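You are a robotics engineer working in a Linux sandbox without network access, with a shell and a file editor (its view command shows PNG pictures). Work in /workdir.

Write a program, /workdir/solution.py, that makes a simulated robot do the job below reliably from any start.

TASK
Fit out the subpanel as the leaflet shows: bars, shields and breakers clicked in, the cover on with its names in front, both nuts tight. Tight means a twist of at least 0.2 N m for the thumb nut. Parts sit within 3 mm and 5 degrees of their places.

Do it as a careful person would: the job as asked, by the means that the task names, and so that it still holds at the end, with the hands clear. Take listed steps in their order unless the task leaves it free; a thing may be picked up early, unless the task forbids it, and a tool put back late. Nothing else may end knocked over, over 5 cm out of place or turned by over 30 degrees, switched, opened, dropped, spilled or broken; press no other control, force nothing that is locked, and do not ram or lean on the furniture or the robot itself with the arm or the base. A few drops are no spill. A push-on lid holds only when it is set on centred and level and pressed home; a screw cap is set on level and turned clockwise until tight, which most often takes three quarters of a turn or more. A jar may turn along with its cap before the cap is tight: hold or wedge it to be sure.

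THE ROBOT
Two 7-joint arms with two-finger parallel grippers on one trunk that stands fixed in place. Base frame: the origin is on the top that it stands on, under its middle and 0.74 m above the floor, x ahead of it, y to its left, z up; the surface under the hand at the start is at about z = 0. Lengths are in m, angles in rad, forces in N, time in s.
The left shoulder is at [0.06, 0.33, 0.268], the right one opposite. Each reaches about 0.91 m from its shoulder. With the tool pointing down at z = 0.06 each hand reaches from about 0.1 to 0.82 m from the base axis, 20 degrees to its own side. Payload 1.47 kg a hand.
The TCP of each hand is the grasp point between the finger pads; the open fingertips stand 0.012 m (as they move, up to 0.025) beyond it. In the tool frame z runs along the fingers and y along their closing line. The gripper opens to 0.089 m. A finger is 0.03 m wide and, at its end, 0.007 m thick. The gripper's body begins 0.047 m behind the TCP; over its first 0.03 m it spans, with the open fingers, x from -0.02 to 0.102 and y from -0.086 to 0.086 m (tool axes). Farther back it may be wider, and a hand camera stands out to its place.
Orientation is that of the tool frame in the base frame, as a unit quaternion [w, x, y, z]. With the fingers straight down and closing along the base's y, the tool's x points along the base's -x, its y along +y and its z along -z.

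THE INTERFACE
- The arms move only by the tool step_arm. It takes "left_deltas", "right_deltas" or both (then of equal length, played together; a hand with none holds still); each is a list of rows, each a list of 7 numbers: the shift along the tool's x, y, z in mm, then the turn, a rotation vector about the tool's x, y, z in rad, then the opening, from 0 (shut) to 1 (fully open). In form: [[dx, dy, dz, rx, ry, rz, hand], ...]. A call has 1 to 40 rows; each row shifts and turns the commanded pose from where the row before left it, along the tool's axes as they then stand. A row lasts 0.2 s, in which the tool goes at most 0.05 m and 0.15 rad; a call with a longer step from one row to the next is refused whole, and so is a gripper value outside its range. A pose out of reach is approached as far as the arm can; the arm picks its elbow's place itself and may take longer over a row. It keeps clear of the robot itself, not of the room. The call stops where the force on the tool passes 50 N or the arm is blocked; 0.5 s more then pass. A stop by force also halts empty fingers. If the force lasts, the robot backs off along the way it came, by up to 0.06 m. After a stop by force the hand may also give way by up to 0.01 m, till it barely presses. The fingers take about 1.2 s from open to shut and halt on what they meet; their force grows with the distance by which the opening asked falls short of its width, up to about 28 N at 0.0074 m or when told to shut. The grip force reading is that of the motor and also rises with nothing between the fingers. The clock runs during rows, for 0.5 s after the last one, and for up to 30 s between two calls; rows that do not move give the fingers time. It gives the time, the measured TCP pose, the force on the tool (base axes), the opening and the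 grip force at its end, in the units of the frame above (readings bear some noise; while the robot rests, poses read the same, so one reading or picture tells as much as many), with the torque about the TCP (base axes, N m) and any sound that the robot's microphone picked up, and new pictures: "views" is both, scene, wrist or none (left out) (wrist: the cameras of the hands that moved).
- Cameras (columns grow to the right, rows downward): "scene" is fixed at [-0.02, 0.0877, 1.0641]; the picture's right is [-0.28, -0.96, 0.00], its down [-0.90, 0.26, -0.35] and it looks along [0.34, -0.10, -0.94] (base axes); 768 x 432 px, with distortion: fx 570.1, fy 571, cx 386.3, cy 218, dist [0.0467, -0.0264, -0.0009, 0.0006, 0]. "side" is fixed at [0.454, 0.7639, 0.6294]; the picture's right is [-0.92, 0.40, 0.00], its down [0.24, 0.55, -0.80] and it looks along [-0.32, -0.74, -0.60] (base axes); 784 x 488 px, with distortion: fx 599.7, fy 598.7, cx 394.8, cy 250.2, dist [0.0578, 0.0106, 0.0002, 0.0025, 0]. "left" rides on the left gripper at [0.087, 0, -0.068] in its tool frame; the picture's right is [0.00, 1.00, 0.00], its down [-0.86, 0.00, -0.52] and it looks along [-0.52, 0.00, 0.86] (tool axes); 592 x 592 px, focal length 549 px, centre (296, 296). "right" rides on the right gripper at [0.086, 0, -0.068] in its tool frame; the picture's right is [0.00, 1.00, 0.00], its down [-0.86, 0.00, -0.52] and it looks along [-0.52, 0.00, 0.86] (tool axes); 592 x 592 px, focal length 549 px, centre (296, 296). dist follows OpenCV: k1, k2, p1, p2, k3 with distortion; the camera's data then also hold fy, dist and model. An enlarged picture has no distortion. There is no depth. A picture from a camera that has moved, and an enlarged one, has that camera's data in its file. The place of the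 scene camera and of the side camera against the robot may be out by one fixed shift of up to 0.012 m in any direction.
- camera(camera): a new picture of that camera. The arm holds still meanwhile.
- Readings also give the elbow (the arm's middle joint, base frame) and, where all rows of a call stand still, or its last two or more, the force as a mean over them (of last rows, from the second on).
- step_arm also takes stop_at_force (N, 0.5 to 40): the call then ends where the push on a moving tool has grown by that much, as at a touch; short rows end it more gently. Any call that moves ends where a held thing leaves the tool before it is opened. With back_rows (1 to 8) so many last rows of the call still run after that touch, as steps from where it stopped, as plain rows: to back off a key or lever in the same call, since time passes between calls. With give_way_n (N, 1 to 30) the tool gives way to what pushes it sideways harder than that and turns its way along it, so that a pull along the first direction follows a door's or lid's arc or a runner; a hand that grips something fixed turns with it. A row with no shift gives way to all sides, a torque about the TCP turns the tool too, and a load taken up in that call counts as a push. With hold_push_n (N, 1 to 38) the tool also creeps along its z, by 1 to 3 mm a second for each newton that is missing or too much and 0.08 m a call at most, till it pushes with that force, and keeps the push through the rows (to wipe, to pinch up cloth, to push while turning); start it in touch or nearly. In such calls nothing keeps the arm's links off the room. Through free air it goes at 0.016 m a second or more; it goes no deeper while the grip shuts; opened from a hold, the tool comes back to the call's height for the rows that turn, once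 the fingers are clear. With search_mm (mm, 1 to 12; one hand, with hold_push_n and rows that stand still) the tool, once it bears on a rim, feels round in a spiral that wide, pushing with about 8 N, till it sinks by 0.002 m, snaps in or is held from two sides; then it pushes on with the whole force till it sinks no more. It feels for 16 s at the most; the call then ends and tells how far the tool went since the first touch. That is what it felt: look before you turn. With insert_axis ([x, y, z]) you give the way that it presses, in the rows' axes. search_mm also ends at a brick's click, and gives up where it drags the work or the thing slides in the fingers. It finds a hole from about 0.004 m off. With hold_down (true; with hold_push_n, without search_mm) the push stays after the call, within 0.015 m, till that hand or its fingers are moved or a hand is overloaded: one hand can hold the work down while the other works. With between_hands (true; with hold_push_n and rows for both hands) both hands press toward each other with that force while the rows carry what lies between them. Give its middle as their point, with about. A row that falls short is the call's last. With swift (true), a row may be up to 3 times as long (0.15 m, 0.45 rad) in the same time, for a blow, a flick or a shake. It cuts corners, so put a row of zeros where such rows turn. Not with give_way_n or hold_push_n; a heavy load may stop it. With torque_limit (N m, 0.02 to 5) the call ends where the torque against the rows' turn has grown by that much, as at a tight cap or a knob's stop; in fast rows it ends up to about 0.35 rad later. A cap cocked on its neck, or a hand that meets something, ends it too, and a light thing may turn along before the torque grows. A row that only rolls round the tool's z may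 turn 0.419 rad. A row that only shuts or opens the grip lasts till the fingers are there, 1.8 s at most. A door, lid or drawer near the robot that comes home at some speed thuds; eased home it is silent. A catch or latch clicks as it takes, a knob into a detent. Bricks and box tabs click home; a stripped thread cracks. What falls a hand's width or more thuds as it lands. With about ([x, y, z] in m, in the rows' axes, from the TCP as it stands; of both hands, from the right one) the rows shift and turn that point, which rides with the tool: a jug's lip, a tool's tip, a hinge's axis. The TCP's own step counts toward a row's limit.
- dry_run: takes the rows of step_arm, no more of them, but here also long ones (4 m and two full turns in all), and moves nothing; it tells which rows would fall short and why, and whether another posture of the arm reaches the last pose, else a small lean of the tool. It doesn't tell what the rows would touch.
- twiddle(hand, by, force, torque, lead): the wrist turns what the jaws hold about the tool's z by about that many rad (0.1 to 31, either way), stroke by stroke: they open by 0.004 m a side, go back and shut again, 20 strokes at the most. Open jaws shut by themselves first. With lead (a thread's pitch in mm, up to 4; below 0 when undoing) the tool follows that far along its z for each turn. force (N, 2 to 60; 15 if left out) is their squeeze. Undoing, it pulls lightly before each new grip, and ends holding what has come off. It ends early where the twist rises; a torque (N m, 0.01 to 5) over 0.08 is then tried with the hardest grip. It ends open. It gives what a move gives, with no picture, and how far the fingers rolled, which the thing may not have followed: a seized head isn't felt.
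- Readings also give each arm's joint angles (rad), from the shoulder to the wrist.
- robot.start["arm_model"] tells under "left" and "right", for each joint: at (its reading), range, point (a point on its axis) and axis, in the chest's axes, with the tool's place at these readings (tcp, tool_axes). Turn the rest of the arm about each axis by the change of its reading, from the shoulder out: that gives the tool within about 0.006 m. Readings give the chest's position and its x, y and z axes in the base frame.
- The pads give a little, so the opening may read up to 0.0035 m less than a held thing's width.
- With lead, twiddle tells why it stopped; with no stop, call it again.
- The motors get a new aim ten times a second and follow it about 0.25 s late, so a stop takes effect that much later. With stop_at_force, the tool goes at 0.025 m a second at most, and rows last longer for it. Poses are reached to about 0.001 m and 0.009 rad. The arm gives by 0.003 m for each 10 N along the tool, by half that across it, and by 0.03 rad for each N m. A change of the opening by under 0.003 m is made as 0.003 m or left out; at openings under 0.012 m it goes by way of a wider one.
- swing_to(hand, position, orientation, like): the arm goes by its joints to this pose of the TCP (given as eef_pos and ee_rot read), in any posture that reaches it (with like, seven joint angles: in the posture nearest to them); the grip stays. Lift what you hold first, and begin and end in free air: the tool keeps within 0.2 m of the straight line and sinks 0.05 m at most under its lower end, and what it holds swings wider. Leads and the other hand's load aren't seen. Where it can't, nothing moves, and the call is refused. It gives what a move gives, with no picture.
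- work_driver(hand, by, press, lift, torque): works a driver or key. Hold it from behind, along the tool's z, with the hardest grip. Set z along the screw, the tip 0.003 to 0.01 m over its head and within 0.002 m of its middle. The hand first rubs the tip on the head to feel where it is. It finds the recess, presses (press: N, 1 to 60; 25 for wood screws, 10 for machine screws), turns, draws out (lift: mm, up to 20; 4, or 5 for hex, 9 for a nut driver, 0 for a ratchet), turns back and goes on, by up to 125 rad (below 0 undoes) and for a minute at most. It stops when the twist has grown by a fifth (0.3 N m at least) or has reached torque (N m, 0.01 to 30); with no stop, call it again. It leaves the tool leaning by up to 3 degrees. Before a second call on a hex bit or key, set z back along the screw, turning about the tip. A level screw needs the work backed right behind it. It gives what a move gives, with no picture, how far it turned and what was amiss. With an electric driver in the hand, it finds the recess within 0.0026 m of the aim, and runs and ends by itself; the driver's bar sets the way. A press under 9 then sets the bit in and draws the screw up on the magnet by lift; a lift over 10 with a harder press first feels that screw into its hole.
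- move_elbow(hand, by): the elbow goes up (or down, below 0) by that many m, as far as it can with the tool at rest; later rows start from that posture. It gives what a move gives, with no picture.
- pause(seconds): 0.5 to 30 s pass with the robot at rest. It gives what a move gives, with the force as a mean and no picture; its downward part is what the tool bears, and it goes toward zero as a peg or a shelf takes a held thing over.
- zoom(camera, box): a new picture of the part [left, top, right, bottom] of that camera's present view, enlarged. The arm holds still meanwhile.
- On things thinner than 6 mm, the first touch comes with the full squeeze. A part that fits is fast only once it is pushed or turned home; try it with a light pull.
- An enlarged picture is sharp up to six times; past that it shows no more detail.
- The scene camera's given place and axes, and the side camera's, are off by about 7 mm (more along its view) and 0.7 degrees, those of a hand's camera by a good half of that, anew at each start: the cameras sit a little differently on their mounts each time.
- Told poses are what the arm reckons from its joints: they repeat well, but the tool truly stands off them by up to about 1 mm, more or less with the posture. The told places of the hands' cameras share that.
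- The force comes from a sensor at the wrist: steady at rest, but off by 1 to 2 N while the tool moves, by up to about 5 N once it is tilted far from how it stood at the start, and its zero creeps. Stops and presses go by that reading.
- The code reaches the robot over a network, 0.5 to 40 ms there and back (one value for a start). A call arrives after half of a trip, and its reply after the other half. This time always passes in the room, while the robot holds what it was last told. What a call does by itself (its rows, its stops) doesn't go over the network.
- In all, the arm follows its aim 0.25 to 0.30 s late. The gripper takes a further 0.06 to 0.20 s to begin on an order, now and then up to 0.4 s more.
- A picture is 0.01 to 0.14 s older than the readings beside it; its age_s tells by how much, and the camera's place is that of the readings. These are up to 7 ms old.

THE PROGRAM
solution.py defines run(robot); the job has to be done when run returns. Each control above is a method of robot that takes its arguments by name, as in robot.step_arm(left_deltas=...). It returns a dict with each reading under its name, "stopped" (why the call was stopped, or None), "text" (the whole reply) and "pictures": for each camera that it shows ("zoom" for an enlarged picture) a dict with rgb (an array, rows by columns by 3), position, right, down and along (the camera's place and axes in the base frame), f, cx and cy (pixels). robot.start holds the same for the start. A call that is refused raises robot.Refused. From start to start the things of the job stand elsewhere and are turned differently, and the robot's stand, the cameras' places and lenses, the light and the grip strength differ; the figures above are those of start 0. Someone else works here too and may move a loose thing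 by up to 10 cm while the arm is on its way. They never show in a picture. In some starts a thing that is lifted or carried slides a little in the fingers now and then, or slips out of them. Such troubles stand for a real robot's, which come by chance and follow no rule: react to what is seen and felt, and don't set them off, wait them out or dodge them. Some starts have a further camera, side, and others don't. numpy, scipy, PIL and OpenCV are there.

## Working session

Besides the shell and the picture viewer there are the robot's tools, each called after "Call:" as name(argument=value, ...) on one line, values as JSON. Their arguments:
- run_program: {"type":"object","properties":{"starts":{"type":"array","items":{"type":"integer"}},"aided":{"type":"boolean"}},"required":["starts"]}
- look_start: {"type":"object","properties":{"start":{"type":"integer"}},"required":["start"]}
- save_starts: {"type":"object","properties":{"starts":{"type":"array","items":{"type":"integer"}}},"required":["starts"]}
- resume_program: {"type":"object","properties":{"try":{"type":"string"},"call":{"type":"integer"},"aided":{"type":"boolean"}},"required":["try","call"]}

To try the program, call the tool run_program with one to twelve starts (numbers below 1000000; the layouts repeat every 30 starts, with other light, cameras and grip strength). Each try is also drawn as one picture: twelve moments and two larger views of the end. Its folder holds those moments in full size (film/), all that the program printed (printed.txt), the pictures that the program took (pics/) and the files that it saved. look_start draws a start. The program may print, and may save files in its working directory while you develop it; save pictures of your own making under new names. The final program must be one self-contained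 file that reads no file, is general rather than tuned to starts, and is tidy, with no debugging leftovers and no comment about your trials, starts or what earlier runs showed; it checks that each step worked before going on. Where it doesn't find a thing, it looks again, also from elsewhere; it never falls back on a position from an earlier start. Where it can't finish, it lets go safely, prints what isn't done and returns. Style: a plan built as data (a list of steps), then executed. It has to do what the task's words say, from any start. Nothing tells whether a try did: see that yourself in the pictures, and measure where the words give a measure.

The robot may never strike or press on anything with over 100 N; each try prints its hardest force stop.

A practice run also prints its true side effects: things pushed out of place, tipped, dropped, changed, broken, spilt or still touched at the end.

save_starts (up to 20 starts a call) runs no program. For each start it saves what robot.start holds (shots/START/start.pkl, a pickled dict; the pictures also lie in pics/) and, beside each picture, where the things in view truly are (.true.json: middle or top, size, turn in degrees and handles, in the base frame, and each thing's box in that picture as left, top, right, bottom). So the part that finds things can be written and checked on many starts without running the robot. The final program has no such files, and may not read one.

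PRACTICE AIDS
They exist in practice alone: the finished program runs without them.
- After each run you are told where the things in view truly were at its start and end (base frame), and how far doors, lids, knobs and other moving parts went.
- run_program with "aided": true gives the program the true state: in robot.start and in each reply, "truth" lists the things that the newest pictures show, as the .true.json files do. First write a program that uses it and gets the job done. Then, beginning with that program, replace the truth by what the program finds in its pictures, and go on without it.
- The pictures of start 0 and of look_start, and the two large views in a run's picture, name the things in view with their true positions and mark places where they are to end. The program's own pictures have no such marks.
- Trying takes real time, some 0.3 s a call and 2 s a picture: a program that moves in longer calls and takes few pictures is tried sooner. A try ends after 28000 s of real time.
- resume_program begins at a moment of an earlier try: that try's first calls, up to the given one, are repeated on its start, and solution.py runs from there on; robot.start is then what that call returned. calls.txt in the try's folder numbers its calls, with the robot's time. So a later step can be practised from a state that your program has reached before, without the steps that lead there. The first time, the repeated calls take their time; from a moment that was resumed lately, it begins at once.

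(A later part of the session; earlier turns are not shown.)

```bash
cd /workdir; cat src/a_geometry.py src/b_shapes.py src/c_vision.py
```

```text
"""Fits out the subpanel: bars, shields, breakers, cover and thumb nuts.

Every thing has a solid model that is matched to the pictures of the hand cameras. Lengths
are in mm and angles in rad; a pose is a 4 x 4 matrix, in the base frame unless said otherwise.
"""
import contextlib
import copy
import functools
import itertools
import operator
from collections import namedtuple

import cv2
import numpy as np
from scipy.ndimage import gaussian_filter1d, maximum_filter1d
from scipy.spatial import cKDTree
from scipy.spatial.distance import cdist
from scipy.spatial.transform import Rotation


class Trouble(Exception):
    """A step did not work out."""


class NoWay(Trouble):
    """A hand cannot get to a pose."""


# ---------------------------------------------------------------- geometry

X, Y, Z = np.eye(3)
DEG = np.pi / 180
DOWN = np.diag([-1.0, 1.0, -1.0, 1.0])
norm = np.linalg.norm
inverse = np.linalg.inv
first = operator.itemgetter(0)


def shift(x=0.0, y=0.0, z=0.0):
    pose = np.eye(4)
    pose[:3, 3] = x, y, z
    return pose


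def turn(vector):
    pose = np.eye(4)
    pose[:3, :3] = cv2.Rodrigues(np.array(vector, float))[0]
    return pose


def turn_of(pose):
    return Rotation.from_matrix(pose[..., :3, :3]).as_rotvec()


def apply(pose, points):
    return np.asarray(points, float) @ pose[:3, :3].T + pose[:3, 3]


def nudged(pose, step):
    """The pose shifted by step[:3] and turned about its own origin by step[3:]."""
    origin = pose[:3, 3]
    return shift(*(origin + step[:3])) @ turn(step[3:6]) @ shift(*-origin) @ pose


def step_between(start, goal):
    """The step with which nudged takes start to goal."""
    return np.r_[goal[:3, 3] - start[:3, 3], turn_of(goal @ inverse(start))]


def unit(vectors):
    return vectors / (norm(vectors, axis=-1, keepdims=True) + 1e-12)


def swing(start, goal):
    """The shortest turn, as a vector, that takes one direction to another."""
    axis = np.cross(start, goal)
    return unit(axis) * np.arctan2(norm(axis), start @ goal)


def wrap(angle):
    return (angle + np.pi) % (2 * np.pi) - np.pi


def ramp(value, zero, one):
    return np.clip((value - zero) / (one - zero), 0, 1)


def lattice(*axes):
    """All combinations of the values along the axes, one to a row."""
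    return np.stack(np.meshgrid(*axes), -1).reshape(-1, len(axes)).astype(float)


def spread(low, high, spacing):
    """The middles of equal cells between low and high."""
    count = max(1, int(round((high - low) / spacing)))
    return low + (np.arange(count) + 0.5) * (high - low) / count


# ---------------------------------------------------------------- solid models

class Prism:
    """A convex outline in x and y, drawn out from low to high in z."""

    def __init__(self, outline, low, high, colour, smooth=False):
        self.outline = np.array(outline, float)
        self.low, self.high, self.colour, self.smooth = low, high, colour, smooth
        self.sides = np.roll(self.outline, -1, axis=0) - self.outline
        outward = unit(np.c_[self.sides[:, 1], -self.sides[:, 0], np.zeros(len(self.sides))])
        self.normals = np.vstack([outward, Z, -Z])
        self.offsets = np.r_[(outward[:, :2] * self.outline).sum(1), high, -low]

    def moved(self, pose):
        """The prism at an upright pose."""
        return Prism(self.outline @ pose[:2, :2].T + pose[:2, 3], self.low + pose[2, 3],
                     self.high + pose[2, 3], self.colour, self.smooth)

    def distance(self, points):
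        return (self.normals @ points.T - self.offsets[:, None]).max(0)

    def entry(self, origin, rays, grow=0.0):
        """How far along each ray the prism begins; infinite where the ray misses it."""
        rate = self.normals @ rays.T + 1e-12
        reach = (self.offsets + grow - self.normals @ origin)[:, None] / rate
        near = np.where(rate < 0, reach, 0).max(0)
        far = np.where(rate > 0, reach, np.inf).min(0)
        return np.where((0 < near) & (near < far), near, np.inf)

    def edges(self, spacing):
        """Rows of: point, direction, the normals of both faces, and 1 on a smooth flank."""
        thin = self.high - self.low < 1
        levels = [(self.high, Z), (self.low, -Z)]
        if thin:
            del levels[int(self.low >= 0)]
        flanks = self.normals[:-2]
        for i, (corner, side) in enumerate(zip(self.outline, self.sides)):
            for share, (z, cap) in itertools.product(spread(0, 1, spacing / norm(side)), levels):
                yield np.r_[corner + share * side, z, unit(side), 0, flanks[i], cap, 0]
            for z in [] if thin else spread(self.low, self.high, spacing):
                yield np.r_[corner, z, Z, flanks[i], flanks[i - 1], self.smooth]

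    def skin(self, spacing):
        """Points all over the surface."""
        rim = np.vstack([corner + np.outer(np.arange(0, 1, spacing / norm(side)), side)
                         for corner, side in zip(self.outline, self.sides)])
        (x0, y0), (x1, y1) = self.outline.min(0), self.outline.max(0)
        caps = lattice(spread(x0, x1, spacing), spread(y0, y1, spacing), (self.low, self.high))
        levels = np.linspace(self.low, self.high, int((self.high - self.low) / spacing) + 2)
        return np.vstack([caps[self.distance(caps) < 1e-6]]
                         + [np.c_[rim, np.full(len(rim), z)] for z in levels])


def block(length, width, low, high, colour, x=0.0, y=0.0):
    corners = np.array([(-1, -1), (1, -1), (1, 1), (-1, 1)]) * (length / 2, width / 2)
    return Prism(corners + (x, y), low, high, colour)


def disc(diameter, low, high, colour, x=0.0, y=0.0, corners=24):
    angles = np.arange(corners) * 2 * np.pi / corners
    outline = np.c_[np.cos(angles), np.sin(angles)] * diameter / 2 / np.cos(np.pi / corners)
    return Prism(outline + (x, y), low, high, colour, smooth=True)


def frame(outer, inner, low, high, colour, x=0.0, y=0.0):
    """Four walls round a rectangular opening."""
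    end, side = (outer[0] - inner[0]) / 2, (outer[1] - inner[1]) / 2
    return [wall for sign in (-1, 1) for wall in (
        block(outer[0], side, low, high, colour, x, y + sign * (inner[1] + side) / 2),
        block(end, inner[1], low, high, colour, x + sign * (inner[0] + end) / 2, y))]


class Shape:
    """A rigid thing made of prisms."""

    def __init__(self, prisms, spacing=2.0):
        self.prisms, self.spacing = prisms, spacing
        self.colours = np.array([prism.colour for prism in prisms] + [""])
        self.skin = np.vstack([prism.skin(2 * spacing) for prism in prisms
                               if prism.high - prism.low >= 1])
        self.low, self.high = self.skin.min(0), self.skin.max(0)
        self.middle = (self.low + self.high) / 2
        self.radius = norm(self.skin - self.middle, axis=1).max()

    def edges(self):
        return np.vstack([self._open_edges(prism) for prism in self.prisms])

    def patches(self):
        """Equal bits of the surface, seen from six sides: points, normals and colours."""
        found = []
        for normal in (X, Y, Z, -X, -Y, -Z):
            steps = [spread(low, high, self.radius / 7) if not along else low
                     for low, high, along in zip(self.low, self.high, normal)]
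            origin = self.middle + 1e5 * normal
            rays = lattice(*steps) - origin
            found += [(origin + ray * reach, normal, self.colours[i]) for ray, reach, i
                      in zip(rays, *self.cast(np.eye(4), origin, rays)) if i >= 0]
        return [np.array(column) for column in zip(*found)]

    def _colour_at(self, points):
        index = np.full(len(points), -1)
        for i, prism in enumerate(self.prisms):
            index[prism.distance(points) < 0] = i
        return self.colours[index]

    def _open_edges(self, prism):
        """The prism's edges but for those that are buried or flush with a like colour."""
        edges = np.array(list(prism.edges(self.spacing)))
        points, first, second = edges[:, :3], 0.2 * edges[:, 6:9], 0.2 * edges[:, 9:12]
        over, past_first, past_second = (self._colour_at(points + offset) for offset in
                                         (first + second, first - second, second - first))
        buried = (past_first != "") & (past_second != "")
        flush = (over == "") & ((past_first == prism.colour) | (past_second == prism.colour))
        bevelled = (past_first == "") & (past_second == "") & (prism.high - prism.low >= 1)
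        edges[bevelled, :3] -= 0.7 * (first + second)[bevelled]
        return edges[~buried & ~flush]

    def near(self, pose, points, limit):
        """The points within about limit of the shape, in its frame, and their distances."""
        points = apply(inverse(pose), points)
        for axis in range(3):
            along = points[:, axis]
            points = points[(along > self.low[axis] - limit) & (along < self.high[axis] + limit)]
        return points, np.min([prism.distance(points) for prism in self.prisms], axis=0)

    def cast(self, pose, origin, rays, grow=0.0):
        """For each ray, how far along it the shape is met, and which prism (-1 for none)."""
        origin, rays = apply(inverse(pose), origin), rays @ pose[:3, :3]
        entries = np.array([prism.entry(origin, rays, grow) for prism in self.prisms])
        reach = entries.min(0)
        return reach, np.where(np.isfinite(reach), entries.argmin(0), -1)


SLOTS = [(i - 3.5) * 25.4 for i in range(8)]
SOCKETS = {"white": (-66.0, -61.2), "green": (36.0, -61.2)}
LUGS = [(-35.0, 60.0), (35.0, 60.0)]
STUDS = [(-103.0, 64.0), (103.0, -64.0)]
FLOOR, SLOT_FLOOR, SOCKET_FLOOR, LUG_FOOT, RIM, STUD_TOP = 6.0, 14.0, 22.0, 22.0, 56.0, 72.0
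PLATE, BOARD = 3.0, 9.0
TOP_VIEW, TOP_VIEW_SCALE = (135.6, -104.8), 0.394

BOX_SHAPE = Shape(
    [block(245, 175, 0, FLOOR, "grey"), *frame((245, 175), (239, 169), FLOOR, RIM, "grey"),
     block(207.2, 79.2, FLOOR, SLOT_FLOOR, "black"),
     *frame((206, 78.4), (200, 71.4), SLOT_FLOOR, 19, "black")]
    + [block(3.2, 71.4, SLOT_FLOOR, 19, "black", x + 12.7) for x in SLOTS[:-1]]
    + [block(14.1, 21.1, SLOT_FLOOR, SLOT_FLOOR + 0.3, "copper", x, 22.4) for x in SLOTS]
    + [prism for colour, at in SOCKETS.items() for prism in (
        block(80, 19, FLOOR, SOCKET_FLOOR, colour, *at),
        *frame((80, 19), (71, 12), SOCKET_FLOOR, 27, colour, *at))]
    + [prism for x, y in LUGS for prism in (block(25, 33.5, FLOOR, LUG_FOOT, "black", x, 57),
                                            disc(14, LUG_FOOT, 35, "metal", x, y))]
    + [prism for at in STUDS for prism in (disc(10.8, FLOOR, RIM, "metal", *at),
                                           disc(6, RIM, STUD_TOP, "metal", *at))], 3.0)
COVER_SHAPE = Shape(
    [*frame((245, 175), (205, 48.4), 0, PLATE, "grey"),
     block(203, 14, PLATE, PLATE + 0.1, "white", 0, -35),
     block(60, 16, PLATE, PLATE + 0.1, "yellow", 75, 60)]
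    + [block(50, 8, PLATE, 23, "black", 0, y) for y in (-60, 60)]
    + [disc(8.4, PLATE, PLATE + 0.1, "black", *at) for at in STUDS], 3.0)
SHIELD_SHAPE = Shape([disc(22.6, 0, 18, "yellow"), disc(18.2, 19.9, 20, "yellow"),
                      disc(14.6, -0.1, 0, "bore")], 1.5)
NUT_SHAPE = Shape([disc(26, 5, 16, "black"), disc(16, 0, 5, "black"), disc(10, -0.05, 0, "brass"),
                   disc(10, 16, 16.05, "brass"), disc(5.6, -0.1, 0, "black"),
                   disc(5.6, 16, 16.1, "black")], 1.5)
LEAFLET_SHAPE = Shape(
    [block(420, 300, -4, 0, "paper"), block(96.4, 68, 0, 0.1, "ink", *TOP_VIEW)]
    + [block(0.7, 262, 0, 0.1, "ink", (i - 1.5) * 134.5, -12) for i in range(4)]
    + [block(403.5, 0.7, 0, 0.1, "ink", 0, i * 87.3 - 143) for i in range(4)], 5.0)


def bar_shape(colour):
    heads = "green" if colour == "green" else "metal"
    return Shape([block(70, 11, 0, 12, colour), block(66, 8, 12, 21, "metal")]
                 + [disc(5.8, 21, 21.9, heads, (i - 3.5) * 8, corners=12) for i in range(8)])


def breaker_shape(colour):
    return Shape([block(70, 21, 0, 6, "black"), block(76, 25, 6, 21.6, "black"),
                  block(76, 25, 21.6, 40, colour), block(46, 24, 40, 52, colour),
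                  block(20, 13, 52, 52.1, "black", 8.7), block(7.6, 11, 52, 60, "black", 7.7),
                  disc(8, 40, 40.9, "metal", -31)])


FULL_OPENING = 88.9
OPEN_FINGERS = Shape([block(30, 7.6, -28, 11, "black", 0, sign * (FULL_OPENING + 7.6) / 2)
                      for sign in (-1, 1)], 1.0)


def tip_reach(opening):
    """How far the fingertips stand beyond the TCP; they swing on links 55 mm long."""
    return np.sqrt(55.0 ** 2 - (opening / 2 - 9) ** 2) - 30.0


@functools.lru_cache(maxsize=None)
def hand_shape(opening):
    """The gripper with its camera, in the tool frame; the two pads come first."""
    half, tip = opening / 2, tip_reach(opening)
    knuckle = 56 + 0.62 * half
    finger = [(32, half, half + 7.5, tip - 40, tip), (16, half, half + 13, tip - 40, tip - 9),
              (30, half + 3, half + 17, tip - 52, tip - 38),
              (24, half + 3, half + 27, tip - 62, tip - 46),
              (24, half + 3, half + 35, tip - 72, tip - 54), (13, 40, knuckle, -90, tip - 64)]
    return Shape([block(width, outer - inner, low, high, "black", 0, sign * (inner + outer) / 2)
                  for width, inner, outer, low, high in finger for sign in (-1, 1)]
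                 + [block(56, 98, -90, -47, "white"), block(72, 96, -150, -90, "white"),
                    disc(80, -290, -150, "white", corners=12), block(26, 34, -120, -82, "black", -42),
                    block(50, 12, -122, -86, "black", 55), block(36, 28, -97, -64, "black", 88)],
                 4.0)


# ---------------------------------------------------------------- vision

class View:
    """A picture with its camera; screens are the (shape, pose) pairs that block the sight."""

    def __init__(self, picture, mount=np.eye(4), screens=()):
        self.focal = np.array([picture["f"], picture.get("fy", picture["f"])])
        self.centre = np.array([picture["cx"], picture["cy"]]) - 0.5
        rgb = np.asarray(picture["rgb"], np.float32)
        if picture.get("dist") is not None:
            matrix = np.vstack([np.c_[np.diag(self.focal), self.centre], Z])
            rgb = cv2.undistort(rgb, matrix, np.asarray(picture["dist"], float))
        self.rgb = cv2.GaussianBlur(rgb, (0, 0), 0.7)
        self.size = np.array(rgb.shape[1::-1])
        self.told = shift(*np.array(picture["position"]) * 1000)
        axes = np.stack([picture["right"], picture["down"], picture["along"]], 1)
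        self.told[:3, :3] = Rotation.from_matrix(axes).as_matrix()
        self.pose, self.screens = self.told @ mount, list(screens)

    @property
    def eye(self):
        return self.pose[:3, 3]

    def project(self, points):
        local = (points - self.eye) @ self.pose[:3, :3]
        return local[..., :2] / np.maximum(local[..., 2:], 1) * self.focal + self.centre

    def rays(self, pixels):
        flat = (np.atleast_2d(pixels) - self.centre) / self.focal
        return np.c_[flat, np.ones(len(flat))] @ self.pose[:3, :3].T

    def at_height(self, pixels, height):
        rays = self.rays(pixels)
        return self.eye + rays * (height - self.eye[2]) / np.minimum(rays[:, 2:], -0.05)

    def scale(self, points):
        """Pixels to the mm at these points."""
        return self.focal[0] / np.maximum((points - self.eye) @ self.pose[:3, 2], 30)

    def frames(self, pixels, border=3):
        return ((pixels > border) & (pixels < self.size - 1 - border)).all(-1)

    def cast(self, rays, solids, grow=1.0):
        """How far along each ray a screen or one of the solids is met, and the colour there."""
        reach, colours = np.full(len(rays), np.inf), np.full(len(rays), "", "U8")
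        for shape, pose in [*self.screens, *solids]:
            aside = norm(np.cross(unit(rays), apply(pose, shape.middle) - self.eye), axis=1)
            near = np.flatnonzero(aside < shape.radius + 2 * grow)
            if len(near):
                met, prisms = shape.cast(pose, self.eye, rays[near], grow)
                first = met < reach[near]
                reach[near[first]], colours[near[first]] = met[first], shape.colours[prisms[first]]
        return reach, colours

    def sees(self, points, screens=()):
        seen = self.frames(self.project(points))
        seen[seen] = self.cast(points[seen] - self.eye, screens)[0] > 1
        return seen

    def shows(self, shape, pose, screens):
        """The share of a shape that is in sight."""
        points = shape.skin[::len(shape.skin) // 100 + 1]
        return self.sees(apply(pose, points) + 3 * Z, screens).mean()

    def ridges(self, solids):
        """For eight directions, where an edge runs that way that is none of the solids' edges."""
        dx, dy = (cv2.Sobel(self.rgb, -1, *order) / 8 for order in ((1, 0), (0, 1)))
        strength = np.sqrt((dx ** 2 + dy ** 2).sum(2))
        doubled = np.arctan2(2 * (dx * dy).sum(2), (dx ** 2 - dy ** 2).sum(2))
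        crest = cv2.Canny(np.uint8(self.rgb), 16, 28, L2gradient=True) > 0
        ridges = [crest * strength / (strength + 8) * ramp(-np.cos(doubled - turned), 0.5, 0.9)
                  for turned in np.arange(8, dtype=np.float32) * np.pi / 4]
        for shape, pose in solids:
            probe = Probe(self, shape, pose, 1)
            half = probe.edges[:, 3:6] @ pose[:3, :3].T * shape.spacing / 2
            ends = np.stack([self.project(probe.points + way) for way in (-half, half)], 1)
            du, dv = (ends[:, 1] - ends[:, 0]).T
            for i, ridge in enumerate(ridges):
                alike = np.cos(2 * np.arctan2(dv, du) - i * np.pi / 4) > 0.3
                cv2.polylines(ridge, list(np.int32(ends[alike].round())), False, 0.0, 4)
        return ridges

    def sample(self, look, pixels):
        columns, rows = np.moveaxis(np.rint(pixels.clip(0, self.size - 1)).astype(int), -1, 0)
        return self.likeness[look][rows, columns] / 255

    def likeness(self):
        """For each look that a surface may have, how well each pixel fits it, from 0 to 255."""
        hue, depth, value = cv2.split(cv2.cvtColor(self.rgb / 255, cv2.COLOR_RGB2HSV))
        depth = depth * ramp(value, 0.03, 0.15)

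        def tint(middle, width, pale, full):
            off = np.abs((hue - middle + 180) % 360 - 180)
            return ramp(off, width + 6, width) * ramp(depth, pale, full)

        looks = {"red": tint(352, 14, 0.1, 0.2), "green": tint(135, 35, 0.1, 0.22),
                 "blue": tint(225, 15, 0.24, 0.34), "yellow": tint(49, 8, 0.5, 0.64),
                 "brass": tint(43, 7, 0.25, 0.4) * ramp(value, 0.15, 0.3),
                 "orange": tint(17, 8, 0.55, 0.68)}
        wood = tint(32, 22, 0.08, 0.22)
        grey = (1 - wood) * ramp(depth, 0.45, 0.3) * (1 - looks["red"]) * (1 - looks["green"])
        light = value / cv2.blur(value, (81, 81)).clip(0.05)
        pale = value * (1 - depth)
        looks.update(grey=grey, foreign=1 - wood, bright=ramp(light, 0.9, 1.3), value=value,
                     paper=ramp(pale / np.percentile(pale, 90), 0.6, 0.8) * ramp(depth, 0.3, 0.2),
                     white=grey * ramp(pale / cv2.blur(pale, (81, 81)).clip(0.05), 0.9, 1.5),
                     black=ramp(light, 0.9, 0.55),
                     dark=np.maximum(grey * ramp(light, 1.4, 0.8), ramp(light, 0.6, 0.35)))
        return {name: np.uint8(255 * look) for name, look in looks.items()}


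Cue = namedtuple("Cue", "look colours weight")
PALE = ["white", "metal"]


def colour_score(view, shape, pose, cues, screens):
    """How much more a view has the cues' looks on a shape at this pose than round it.

    Pale flanks mirror the wood, so they count little.
    """
    middle = apply(pose, shape.middle)
    cell = np.clip(shape.radius / 18, 1.5, 8)
    steps = np.arange(-1.15 * shape.radius - 4 * cell, 1.15 * shape.radius + 5 * cell, cell)
    pixels = view.project(middle) + lattice(steps, steps) * view.scale(middle)
    rays = view.rays(pixels)
    reach, met = shape.cast(pose, view.eye, rays)
    flank = shape.cast(shift(z=0.2) @ pose, view.eye, rays)[0] > reach - 0.1
    weights = np.where(flank & np.isin(shape.colours, PALE)[met], 0.1, 1)
    limit = np.where(met < 0, view.focal[0] / view.scale(middle), reach)
    seen = view.frames(pixels) & (view.cast(rays, screens, 0.0)[0] > limit)
    score = 0.0
    for cue in cues:
        on = np.isin(shape.colours, cue.colours)[met]
        grown = cv2.dilate(np.uint8(on).reshape(len(steps), -1), np.ones((5, 5), np.uint8))
        inside, round_it = (view.sample(cue.look, pixels) @ mask / max(mask.sum(), 1)
                            for mask in (on * seen * weights, (grown.ravel() > on) * seen))
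        score += cue.weight * max(inside - round_it, 0)
    return score


class Probe:
    """The contrast in a picture across the visible edges of a shape."""

    def __init__(self, view, shape, pose, reach, screens=()):
        edges = shape.edges
        sight = apply(inverse(pose), view.eye) - edges[:, :3]
        first, second = ((sight * edges[:, i:i + 3]).sum(1) > 0 for i in (6, 9))
        edges = edges[np.where(edges[:, 12] > 0, first ^ second, first | second)]
        edges = edges[view.sees(apply(pose, edges[:, :3]), screens)]
        rays = apply(pose, edges[:, :3]) - view.eye
        self.edges = edges[shape.cast(pose, view.eye, rays, -0.2)[0] > 1]
        self.points, self.reach = apply(pose, self.edges[:, :3]), reach
        self.pixels = view.project(self.points)
        along = unit(view.project(self.points + self.edges[:, 3:6] @ pose[:3, :3].T) - self.pixels)
        across = np.c_[-along[:, 1], along[:, 0]]
        self.gain = np.stack([((view.project(self.points + 0.1 * axis) - self.pixels)
                               * across).sum(1) * 10 for axis in (X, Y, Z)], 1)
        self.contrast = np.zeros((len(self.points), 2 * reach + 1))
        if len(self.points):
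            steps = np.arange(-reach - 0.5, reach + 1)[:, None]
            lines = self.pixels[:, None] + steps * across[:, None]
            colours = sum(cv2.remap(view.rgb, np.float32(lines + aside * along[:, None]), None,
                                    cv2.INTER_LINEAR, borderMode=cv2.BORDER_REPLICATE)
                          for aside in (-1.5, 0, 1.5)) / 3
            self.contrast = norm(np.diff(colours, axis=1), axis=2)

    def jacobian(self, origin):
        """Pixels across each edge for a nudge of the shape about origin."""
        return np.c_[self.gain, np.cross(self.points - origin, self.gain)]

    def peaks(self):
        """Where the contrast peaks along each line, and how clearly (0 for no peak)."""
        before, here, after = self.contrast[:, :-2], self.contrast[:, 1:-1], self.contrast[:, 2:]
        fine = 0.5 * (after - before) / np.maximum(2 * here - before - after, 1e-3)
        nearby = maximum_filter1d(self.contrast, 7, axis=1)[:, 1:-1]
        peak = (here > before) & (here >= after) & (here > 0.5 * nearby) & (here > 3)
        return np.arange(1 - self.reach, self.reach) + fine * peak, peak * here / (here + 12)

    def match(self, moved, width):
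        """How far each edge, moved by so many pixels, is off its peak, and the weight of that."""
        places, clarity = self.peaks
        off = places - moved[:, None]
        weights = clarity * np.exp(-0.5 * (off / width) ** 2)
        best = np.arange(len(off)), weights.argmax(1)
        return off[best], weights[best]


def slack(across, up, tilt, heading):
    """How far a pose may be off: in mm across and up, in degrees of tilt and heading."""
    return slack_in(np.eye(4), (across, across, up), (tilt, tilt, heading))


def slack_in(axes, shifts, turns):
    """The same along and about the axes of a pose; each column is one likely nudge."""
    return np.kron(np.eye(2), axes[:3, :3]) * np.r_[shifts, np.multiply(turns, DEG)]


def rough_step(probes, origin, doubt):
    """The nudge that lays the most edges on contrast, found by narrowing random search."""
    jacobian = np.vstack([probe.jacobian(origin) for probe in probes]) @ doubt
    clarity = np.vstack([probe.peaks[1] for probe in probes])
    thin = len(clarity) // 700 + 1
    jacobian, clarity = jacobian[::thin], np.pad(clarity[::thin], ((0, 0), (3, 3)))
    draw, lines = np.random.default_rng(0), np.arange(len(clarity))[:, None]
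    steps = draw.normal(size=(1500, 6))
    for share, blur in ((0.4, 1.6), (0.2, 1.2), (0.1, 0.9), (0.05, 0.7)):
        places = np.rint(jacobian @ steps.T).astype(int) + clarity.shape[1] // 2
        scores = gaussian_filter1d(clarity, blur)[lines, places.clip(0, clarity.shape[1] - 1)]
        best = steps[np.argsort(-scores.sum(0) * (1 - 0.004 * (steps ** 2).sum(1)))[:20]]
        steps = np.vstack([best, best.repeat(30, 0) + draw.normal(size=(600, 6)) * share])
    return doubt @ best[0]


Fit = namedtuple("Fit", "pose support count")


def fit(views, shape, pose, doubt, screens=()):
    """Lays the shape's edges on those in the views; support is the share that found one."""
    guess, scale = pose, max(view.scale(apply(pose, shape.middle)) for view in views)
    sizes, stiffness = norm(doubt, axis=0), 2 * inverse(doubt @ doubt.T)
    wide = int(np.clip(2 * scale * (sizes[:3].max() + shape.radius * sizes[3:].max()), 6, 60))
    for reach in (wide, wide // 3 + 5, 5):
        probes = [Probe(view, shape, pose, reach, screens) for view in views]
        jacobians = [probe.jacobian(pose[:3, 3]) for probe in probes]
        jacobian = np.vstack(jacobians)
        if len(jacobian) < 10:
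            return Fit(guess, 0.0, 0)
        drift, step = step_between(guess, pose), np.zeros(6)
        if reach > 5:
            step = rough_step(probes, pose[:3, 3], doubt * (1 if reach == wide else 0.3))
        for width in (1.5, 1.2, 1.0, 0.8, 0.8):
            off, weights = np.hstack([probe.match(part @ step, width)
                                      for probe, part in zip(probes, jacobians)])
            step = step + np.linalg.solve(jacobian.T * weights @ jacobian + stiffness,
                                          jacobian.T * weights @ off - stiffness @ (drift + step))
        pose = nudged(pose, step)
    return Fit(pose, float(np.minimum(2 * weights, 1).mean()), len(weights))


def mount_equations(view, shape, guess, pose):
    """How a shape's offset in a view bears on its pose and on the mount: weighted rows of both."""
    seen = fit([view], shape, guess, slack(1.5, 1.5, 0.5, 0.5))
    probe = Probe(view, shape, seen.pose, 3)
    by_shape = probe.jacobian(pose[:3, 3])
    by_mount = -probe.jacobian(view.eye) @ np.kron(np.eye(2), view.pose[:3, :3])
    weight = 20 * ramp(seen.support, 0.3, 0.6) / max(len(by_shape), 1)
    return np.sqrt(weight) * np.c_[by_shape, by_mount, by_shape @ step_between(pose, seen.pose)]


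def fit_mount(views, shape, guesses):
    """How the camera truly sits on the hand, and the pose of a shape that stands on the table.

    The guesses are the poses at which the shape appears in each of the views. Once the mount is
    roughly known, the open fingers serve as a near mark.
    """
    mount, pose = inverse(views[0].told) @ views[0].pose, guesses[0]
    doubt = np.r_[slack(50, 0.7, 0.1, 20).diagonal(), 4, 4, 8, np.full(3, 0.6 * DEG)]
    for with_fingers in (False, False, True, True):
        off = np.r_[0, 0, pose[2, 3], swing(Z, pose[:3, 2]), step_between(np.eye(4), mount)]
        rows = [np.c_[np.eye(12), -off] / doubt[:, None]]
        for view, guess in zip(views, guesses):
            rows.append(mount_equations(view, shape, guess, pose))
            if with_fingers:
                unscreened, tool = copy.copy(view), view.screens[0][1]
                unscreened.screens = []
                rows.append(mount_equations(unscreened, OPEN_FINGERS, tool, tool))
                rows[-1][:, :6] = 0
        rows = np.vstack(rows)
        step = np.linalg.lstsq(rows[:, :12], rows[:, 12], rcond=None)[0]
        pose, mount = nudged(pose, step[:6]), nudged(mount, step[6:])
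        guesses = [pose] * len(views)
        for view in views:
            view.pose = view.told @ mount
    return mount, pose
```

```bash
cd /workdir; cat src/c_vision2.py
```

```text
# ---------------------------------------------------------------- the kinds of things

Grip = namedtuple("Grip", "tool width penalty firm")
Kind = namedtuple("Kind", "name shape cues stances twins lookalikes grips pokes pinches",
                  defaults=([np.eye(4)], [], [], [], []))
LEANS = (0, 15, -15, 30, -30, 45, -45)
ABOUT_FACE, UPSIDE_DOWN = turn(Z * np.pi), turn(X * np.pi)


def grips(closing, width, approach, tips, leans=(0,), firm=False):
    """Tool poses in a thing's frame, such that the fingers end level with one of the tips.

    In a firm grip the fingertips stand on a shoulder of the thing, so they can press it home.
    """
    found = []
    for (rank, tip), lean, sign in itertools.product(enumerate(tips), leans, (1, -1)):
        tool, angle = shift(*tip), sign * lean * DEG
        tool[:3, :3] = np.stack([sign * np.cross(closing, approach), sign * closing, approach], 1)
        corner = -np.sign(angle) * 15
        tool = (tool @ shift(corner * np.cos(2 * angle)) @ turn(Y * angle)
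                @ shift(-corner, 0, -tip_reach(width)))
        found.append(Grip(tool, width, 0.1 * rank + abs(angle) + 1.5 * (not firm), firm))
    return found


def spare_grips(kind):
    """Grips from all sides and with the pads' corners, for a thing that lies in a tight spot."""
    for (closing, width, centre), angle in itertools.product(kind.pinches, range(0, 360, 15)):
        approach = turn(closing * angle * DEG)[:3, :3] @ np.roll(closing, 1)
        for aside, bite in itertools.product((0, -11, 11), (8, 3)):
            tip = centre + bite * approach + aside * np.cross(closing, approach)
            for grip in grips(closing, width, approach, [tip]):
                yield grip._replace(penalty=3 + (abs(aside) - bite) / 20)


def twins(count):
    """The turns about its z that leave a thing as it was."""
    return [turn(Z * 2 * np.pi * i / count) for i in range(count)]


def stances(*tilts):
    """The ways in which a thing comes to rest, from their turns in degrees."""
    return [turn(tilt * DEG) for tilt in tilts]


def bar_kind(name, colour, cues):
    shape = bar_shape(colour)
    holds = (grips(Y, 8, -Z, [(0, 0, 13.2)], (0, 10, -10, 20, -20), firm=True)
             + grips(X, 70, -Z, [(0, 0, 2.5)], LEANS))
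    for sign in (1, -1):
        holds += grips(X, 70, sign * Y, [(0, sign * 3, 6)], LEANS)
        holds += grips(Z, 21, sign * Y, [(x, sign * 3, 10.5) for x in (0, 18, -18)], LEANS)
    pinches = [(X, 70, (0, 0, 6))] + [(closing, width, (x, 0, z)) for x in (0, -27, 27)
                                      for closing, width, z in ((Y, 11, 8), (Z, 21, 10.5))]
    return Kind(name, shape, cues, stances(0 * X, 90 * X), twins(2), [], holds,
                grips(Y, 0, -Z, [(0, 0, 21)]), pinches)


def breaker_kind(name, colour):
    shape = breaker_shape(colour)
    holds = (grips(X, 46, -Z, [(0, -7.5, 42), (0, 7.5, 42)], firm=True)
             + grips(Y, 25, -Z, [(0, 0, 26)], LEANS))
    for sign in (1, -1):
        holds += grips(X, 76, sign * Y, [(0, sign * 7, z) for z in (20, 8, 36)], LEANS)
        holds += grips(Z, 52, sign * Y, [(-15, sign * 7, 26)], LEANS[:3])
        holds += grips(Y, 25, sign * X, [(-sign * 14, 0, 21)], LEANS[:3])
    pinches = [(X, 76, (0, 0, 14)), (X, 76, (0, 0, 32)), (Z, 52, (-15, 0, 26))]
    pinches += [(Y, 25, at) for at in ((0, 0, 14), (0, 0, 40), (-26, 0, 24), (26, 0, 24))]
    return Kind(name, shape, [Cue(colour, [colour], 0.7), Cue("dark", ["black"], 0.3)],
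                stances(0 * X, 90 * X, -90 * X, 90 * Y, -90 * Y), twins(1), [ABOUT_FACE], holds,
                grips(X, 0, -Z, [(-7, -6, 52), (-7, 6, 52)]), pinches)


def round_kind(name, shape, cues):
    width, height = 2 * shape.prisms[0].offsets[0], max(prism.high for prism in shape.prisms)
    holds = (grips(Y, width, -Z, [(0, 0, 4)], (0, 12, -12, 24, -24, 36, -36))[::2]
             + grips(Y, width, Z, [(0, 0, height - 3)], LEANS)[::2]
             + grips(Y, width, X, [(width / 2 - 3, 0, height / 2)], (*LEANS, 60, -60)))
    return Kind(name, shape, cues, stances(0 * X, 90 * X, 180 * X), twins(24),
                [shift(z=height) @ UPSIDE_DOWN], holds, grips(Y, 0, -Z, [(0, 0, height)])[:1],
                [(Y, width, (0, 0, 10)), (Z, height, (0, 0, height / 2))])


LEAFLET = Kind("leaflet", LEAFLET_SHAPE, [Cue("paper", ["paper"], 1.0)], stances(59.3 * X))
BOX = Kind("box", BOX_SHAPE,
           [Cue("foreign", ["grey", "black", "green", "red", "blue", "metal"], 0.4),
            Cue("green", ["green"], 0.3), Cue("bright", ["copper", "white"], 0.3)], stances(0 * X))
COVER = Kind("cover", COVER_SHAPE,
             [Cue("grey", ["grey", "black", "white"], 0.5), Cue("brass", ["yellow"], 0.3),
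              Cue("white", ["white"], 0.2)], stances(0 * X),
             grips=grips(Y, 8, -Z, [(0, 60, 5.5), (0, -60, 5.5)], firm=True))
SHIELD = round_kind("lug shield", SHIELD_SHAPE, [Cue("yellow", ["yellow", "bore"], 1.0)])
NUT = round_kind("thumb nut", NUT_SHAPE,
                 [Cue("dark", ["black"], 0.35), Cue("black", ["black"], 0.45),
                  Cue("brass", ["brass"], 0.3)])
NEUTRAL_BAR = bar_kind("neutral bar", "white",
                       [Cue("white", PALE, 0.5), Cue("grey", PALE, 0.5), Cue("green", PALE, -1.0)])
GROUND_BAR = bar_kind("ground bar", "green",
                      [Cue("green", ["green"], 0.75), Cue("grey", ["metal"], 0.25)])
BREAKERS = {colour: breaker_kind(f"{amps} A breaker", colour)
            for amps, colour in ((15, "blue"), (20, "red"), (30, "green"))}


# ---------------------------------------------------------------- finding things

Match = namedtuple("Match", "pose colour support")
Sighting = namedtuple("Sighting", "certainty pose")
SOURCES = {"red": ["red", "copper"], "green": ["green"], "blue": ["blue"], "white": PALE,
           "yellow": ["yellow", "bore"], "brass": ["brass", "yellow", "copper"], "black": ["black"]}


def merit(match):
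    return match.colour + match.support


def present(match):
    return match.support + 0.4 * match.colour > 0.6


def examine(views, kind, pose, doubt, screens):
    """Fits a thing's pose to some views and rates the match."""
    found = fit(views, kind.shape, pose, doubt, screens)
    colours = [colour_score(view, kind.shape, found.pose, kind.cues, screens) for view in views]
    shares = [view.shows(kind.shape, found.pose, screens) + 1e-3 for view in views]
    return Match(found.pose, float(np.average(colours, weights=shares)), found.support)


class Clues:
    """What a view tells of where a kind of thing lies, leaving out what known solids explain."""

    def __init__(self, view, kind, solids):
        self.view, self.shape = view, kind.shape
        columns, rows = (np.arange(2, length, 4) for length in view.size)
        reach, colours = view.cast(view.rays(lattice(columns, rows)), solids, 0.0)

        def picture(cells):
            return cv2.resize(cv2.dilate(np.float32(cells).reshape(len(rows), -1), None),
                              view.size.tolist(), interpolation=cv2.INTER_NEAREST)

        self.depth = picture(np.minimum(reach, 2000))
        self.gains = []
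        for cue in kind.cues:
            known = np.isin(colours, [*SOURCES.get(cue.look, set(colours) - {""}), "paper", "ink"])
            gain = np.float32(view.likeness[cue.look]) / 255 - 0.4 * (cue.weight > 0)
            self.gains.append(cue.weight * np.minimum(gain, 1 - picture(known)))
        self.bearers = [np.isin(kind.shape.patches[2], cue.colours) for cue in kind.cues]
        self.pale = np.isin(kind.shape.patches[2], PALE)
        self.size = kind.shape.radius * view.scale(view.at_height(view.size / 2, 30)[0])
        self.ridges, self.lines = view.ridges(solids), None

    def place(self, poses, points):
        """For each pose and point: the number of its pixel, whether it is in sight, and where."""
        local = (np.float32(inverse(self.view.pose) @ poses)[:, :3]
                 @ np.float32(np.c_[points, np.ones(len(points))].T))
        depth, (width, height) = np.maximum(local[:, 2], 1), self.view.size.tolist()
        u, v = (local[:, i] / depth * float(self.view.focal[i]) + float(self.view.centre[i] + 0.5)
                for i in (0, 1))
        framed = (u > 1) & (u < width - 1) & (v > 1) & (v < height - 1)
        number = (v.astype(np.int32) * width + u.astype(np.int32)) * framed
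        return number, framed & (depth < self.depth.ravel()[number] + 4), np.array([u, v])

    def votes(self, points):
        """How much each point looks like the thing's middle, and whether it is in sight."""
        look = cv2.resize(sum(gain.clip(0) for gain in self.gains), None, fx=0.25, fy=0.25,
                          interpolation=cv2.INTER_AREA)
        blobs = cv2.GaussianBlur(look, (0, 0), self.size / 12, borderType=cv2.BORDER_CONSTANT)
        blobs -= 0.7 * cv2.GaussianBlur(blobs, (0, 0), self.size / 4)
        (number,), (seen,), _ = self.place(np.eye(4)[None], points)
        return cv2.resize(blobs.clip(0) ** 0.5, self.view.size.tolist()).ravel()[number] * seen, seen

    def focus(self, share):
        """Blurs the edges to suit poses that are off by this share of the thing's size."""
        blur = float(np.clip(0.4 * share * self.size, 1.2, 6))
        self.lines = np.array([cv2.GaussianBlur(ridge, (0, 0), blur).ravel() * 2.5 * blur
                               for ridge in self.ridges]).clip(0, 0.8) - 0.2

    def rate(self, poses):
        """How well the colours and the edges agree with each of many poses."""
        eyes = np.float32((inverse(poses) @ self.view.pose)[:, :3, 3])

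        def facing(points, normals):
            return eyes @ np.float32(normals.T) - np.float32((points * normals).sum(1))

        points, normals, _ = self.shape.patches
        number, seen, _ = self.place(poses, points)
        areas = facing(points, normals).clip(0) * seen
        areas[:, self.pale] *= np.maximum(poses[:, 2, :3] @ normals[self.pale].T, 0.1)
        colour = sum((gain.ravel()[number[:, on]] * areas[:, on]).sum(1)
                     for gain, on in zip(self.gains, self.bearers))
        edges = self.shape.edges[::len(self.shape.edges) // 200 + 1]
        number, seen, pixels = self.place(poses, edges[:, :3])
        du, dv = self.place(poses, edges[:, :3] + edges[:, 3:6])[2] - pixels
        way = np.rint(np.arctan2(dv, du) * (8 / np.pi)).astype(np.int32) % 8
        one, other = (facing(edges[:, :3], edges[:, i:i + 3]) > 0 for i in (6, 9))
        seen &= np.where(edges[:, 12] > 0, one ^ other, one | other)
        return (12 * colour / norm(eyes - self.shape.middle, axis=1) / len(points),
                (self.lines[way, number] * seen).sum(1) / (0.6 * (edges[:, 12] == 0).sum()))


def leads(clues, kind):
    """The places where the views agree on the most of a thing's looks, the best first."""
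    height = np.ptp(apply(kind.stances[0], kind.shape.skin)[:, 2]) / 2
    points = lattice(range(-40, 640, 8), range(-760, 760, 8), height + np.arange(-4, 80, 8))
    votes, voters = np.sum([clue.votes(points) for clue in clues], axis=0)
    votes /= voters + 0.5
    while votes.max() > 0.04:
        best = points[votes.argmax()]
        yield best
        votes[norm((points - best) * (1, 1, 0.3), axis=1) < kind.shape.radius] = 0


def scatter(shape, poses, shifts, turns, level):
    """The poses shifted, and turned about the shape's own axes or, if level, about the vertical."""
    if level:
        turns = poses[:, 2, :3] * (poses[:, 2, :3] * turns).sum(1, keepdims=True)
    moved = poses.copy()
    moved[:, :3, :3] = poses[:, :3, :3] @ Rotation.from_rotvec(turns).as_matrix()
    moved[:, :3, 3] += (poses - moved)[:, :3, :3] @ shape.middle + shifts
    return moved


def fittest(kind, poses, scores, count):
    """The best poses that differ from one another."""
    corners = lattice(*zip(kind.shape.low, kind.shape.high))
    marks = np.array([apply(twin, corners) for twin in kind.twins])
    places = (poses[:, None, :3, 3] + corners @ poses[:, :3, :3].transpose(0, 2, 1)).reshape(-1, 24)
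    chosen = []
    for _ in range(count):
        chosen.append(poses[scores.argmax()])
        apart = cdist(places, apply(chosen[-1], marks).reshape(-1, 24)).min(1)
        scores = scores - 10 * (apart < 0.55 * kind.shape.radius)
    return np.array(chosen)


def evolve(clues, kind, spot, level, draw):
    """Breeds poses of a thing near a spot, with ever smaller changes, to match the clues."""
    shape, count = kind.shape, 4000
    poses = np.array([turn(Z * heading) @ stance @ shift(*-shape.middle) for heading, stance
                      in zip(draw.uniform(-np.pi, np.pi, count), itertools.cycle(kind.stances))])
    poses = scatter(shape, shift(*spot) @ poses,
                    draw.normal(size=(count, 3)) * (shape.radius / 4, shape.radius / 4, 10),
                    draw.normal(size=(count, 3)) * draw.choice([0.2, 0.6], (count, 1)), level)
    slender = shape.radius / norm((shape.high - shape.middle) * (1 - np.eye(3)), axis=1)
    for share, keep in ((0.14, 40), (0.1, 30), (0.07, 24), (0.05, 16), (0.035, 10), (0.02, 4)):
        for clue in clues:
            clue.focus(share)
        for _ in range(2):
            lowest = (poses[:, 2, :3] @ shape.skin[::5].T).min(1) + poses[:, 2, 3]
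            scores = np.mean([sum(clue.rate(poses)) for clue in clues], axis=0) - ramp(lowest, -4, -40)
            parents = fittest(kind, poses, scores, keep)
            shifts, turns = draw.normal(size=(2, 720, 3)) * draw.uniform(0.3, 1.3, (720, 1)) * share
            poses = np.vstack([parents, scatter(shape, parents.repeat(720 // keep, 0),
                                                shifts * shape.radius * (0.5, 0.5, 1),
                                                turns * slender, level)])
    return parents


def sightings(views, kind, solids, spot=None):
    """The best match for a kind of thing at a spot, or at each of the most likely ones."""
    clues, draw = [Clues(view, kind, solids) for view in views], np.random.default_rng(0)
    for lead in itertools.islice(leads(clues, kind), 4) if spot is None else [spot]:
        level, tilted = (
            max((examine(views, kind, pose, slack(1.5, 2, tilt, 60 / kind.shape.radius), solids)
                 for pose in evolve(clues, kind, lead, tilt < 0.3, draw)), key=merit)
            for tilt in (0.2, 0.3 + 70 / kind.shape.radius))
        pose, colour, support = tilted if merit(tilted) > merit(level) + 0.12 else level
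        unexplained = np.mean([np.dot((1.4, 2.8), clue.rate(pose[None])) for clue in clues])
        points = apply(pose, kind.shape.skin)
        buried = sum((shape.near(at, points, 0)[1] < -2).sum() for shape, at in solids)
        yield Sighting(np.cbrt(np.clip([colour, support, unexplained], 0, 1).prod())
                       * ramp(buried / len(points), 0.4, 0.03), pose)


def read_order(view, leaflet):
    """The breakers in the leaflet's picture from above, left to right; None if unclear."""
    patches = (lattice(TOP_VIEW[0] + TOP_VIEW_SCALE * np.array(SLOTS), TOP_VIEW[1] - 5, 0)[:, None]
               + lattice((-3, 0, 3), (-2, 0, 2), 0))
    readings = [np.array([view.sample(colour, view.project(apply(leaflet, patches + off))).mean(1)
                          for colour in BREAKERS]) for off in lattice(range(-4, 5), (-3, 0, 3), 0)]
    best = max(readings, key=lambda reading: reading.max(0).sum())
    second, first = np.sort(best, axis=0)[1:]
    if (first - second).min() < 0.3:
        return None
    return [list(BREAKERS.values())[i] for i in best.argmax(0)]


def find_cloth(views, solids):
    """Points that look like the wiping cloth in every view that shows them."""
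    points = lattice(range(100, 700, 10), range(-700, 700, 10), range(10, 130, 10))
    votes = np.zeros(len(points))
    for view in views:
        pixels = view.project(points)
        orange = view.frames(pixels) & (view.sample("orange", pixels) > 0.4)
        votes[orange] += np.isinf(view.cast(points[orange] - view.eye, solids, 5.0)[0])
    points = points[votes >= 2]
    for view in views:
        orange = np.max([view.sample("orange", view.project(points) + off)
                         for off in lattice((-2, 2), (-2, 2))], axis=0) > 0.2
        points = points[orange | ~view.sees(points, solids)]
    return points
```

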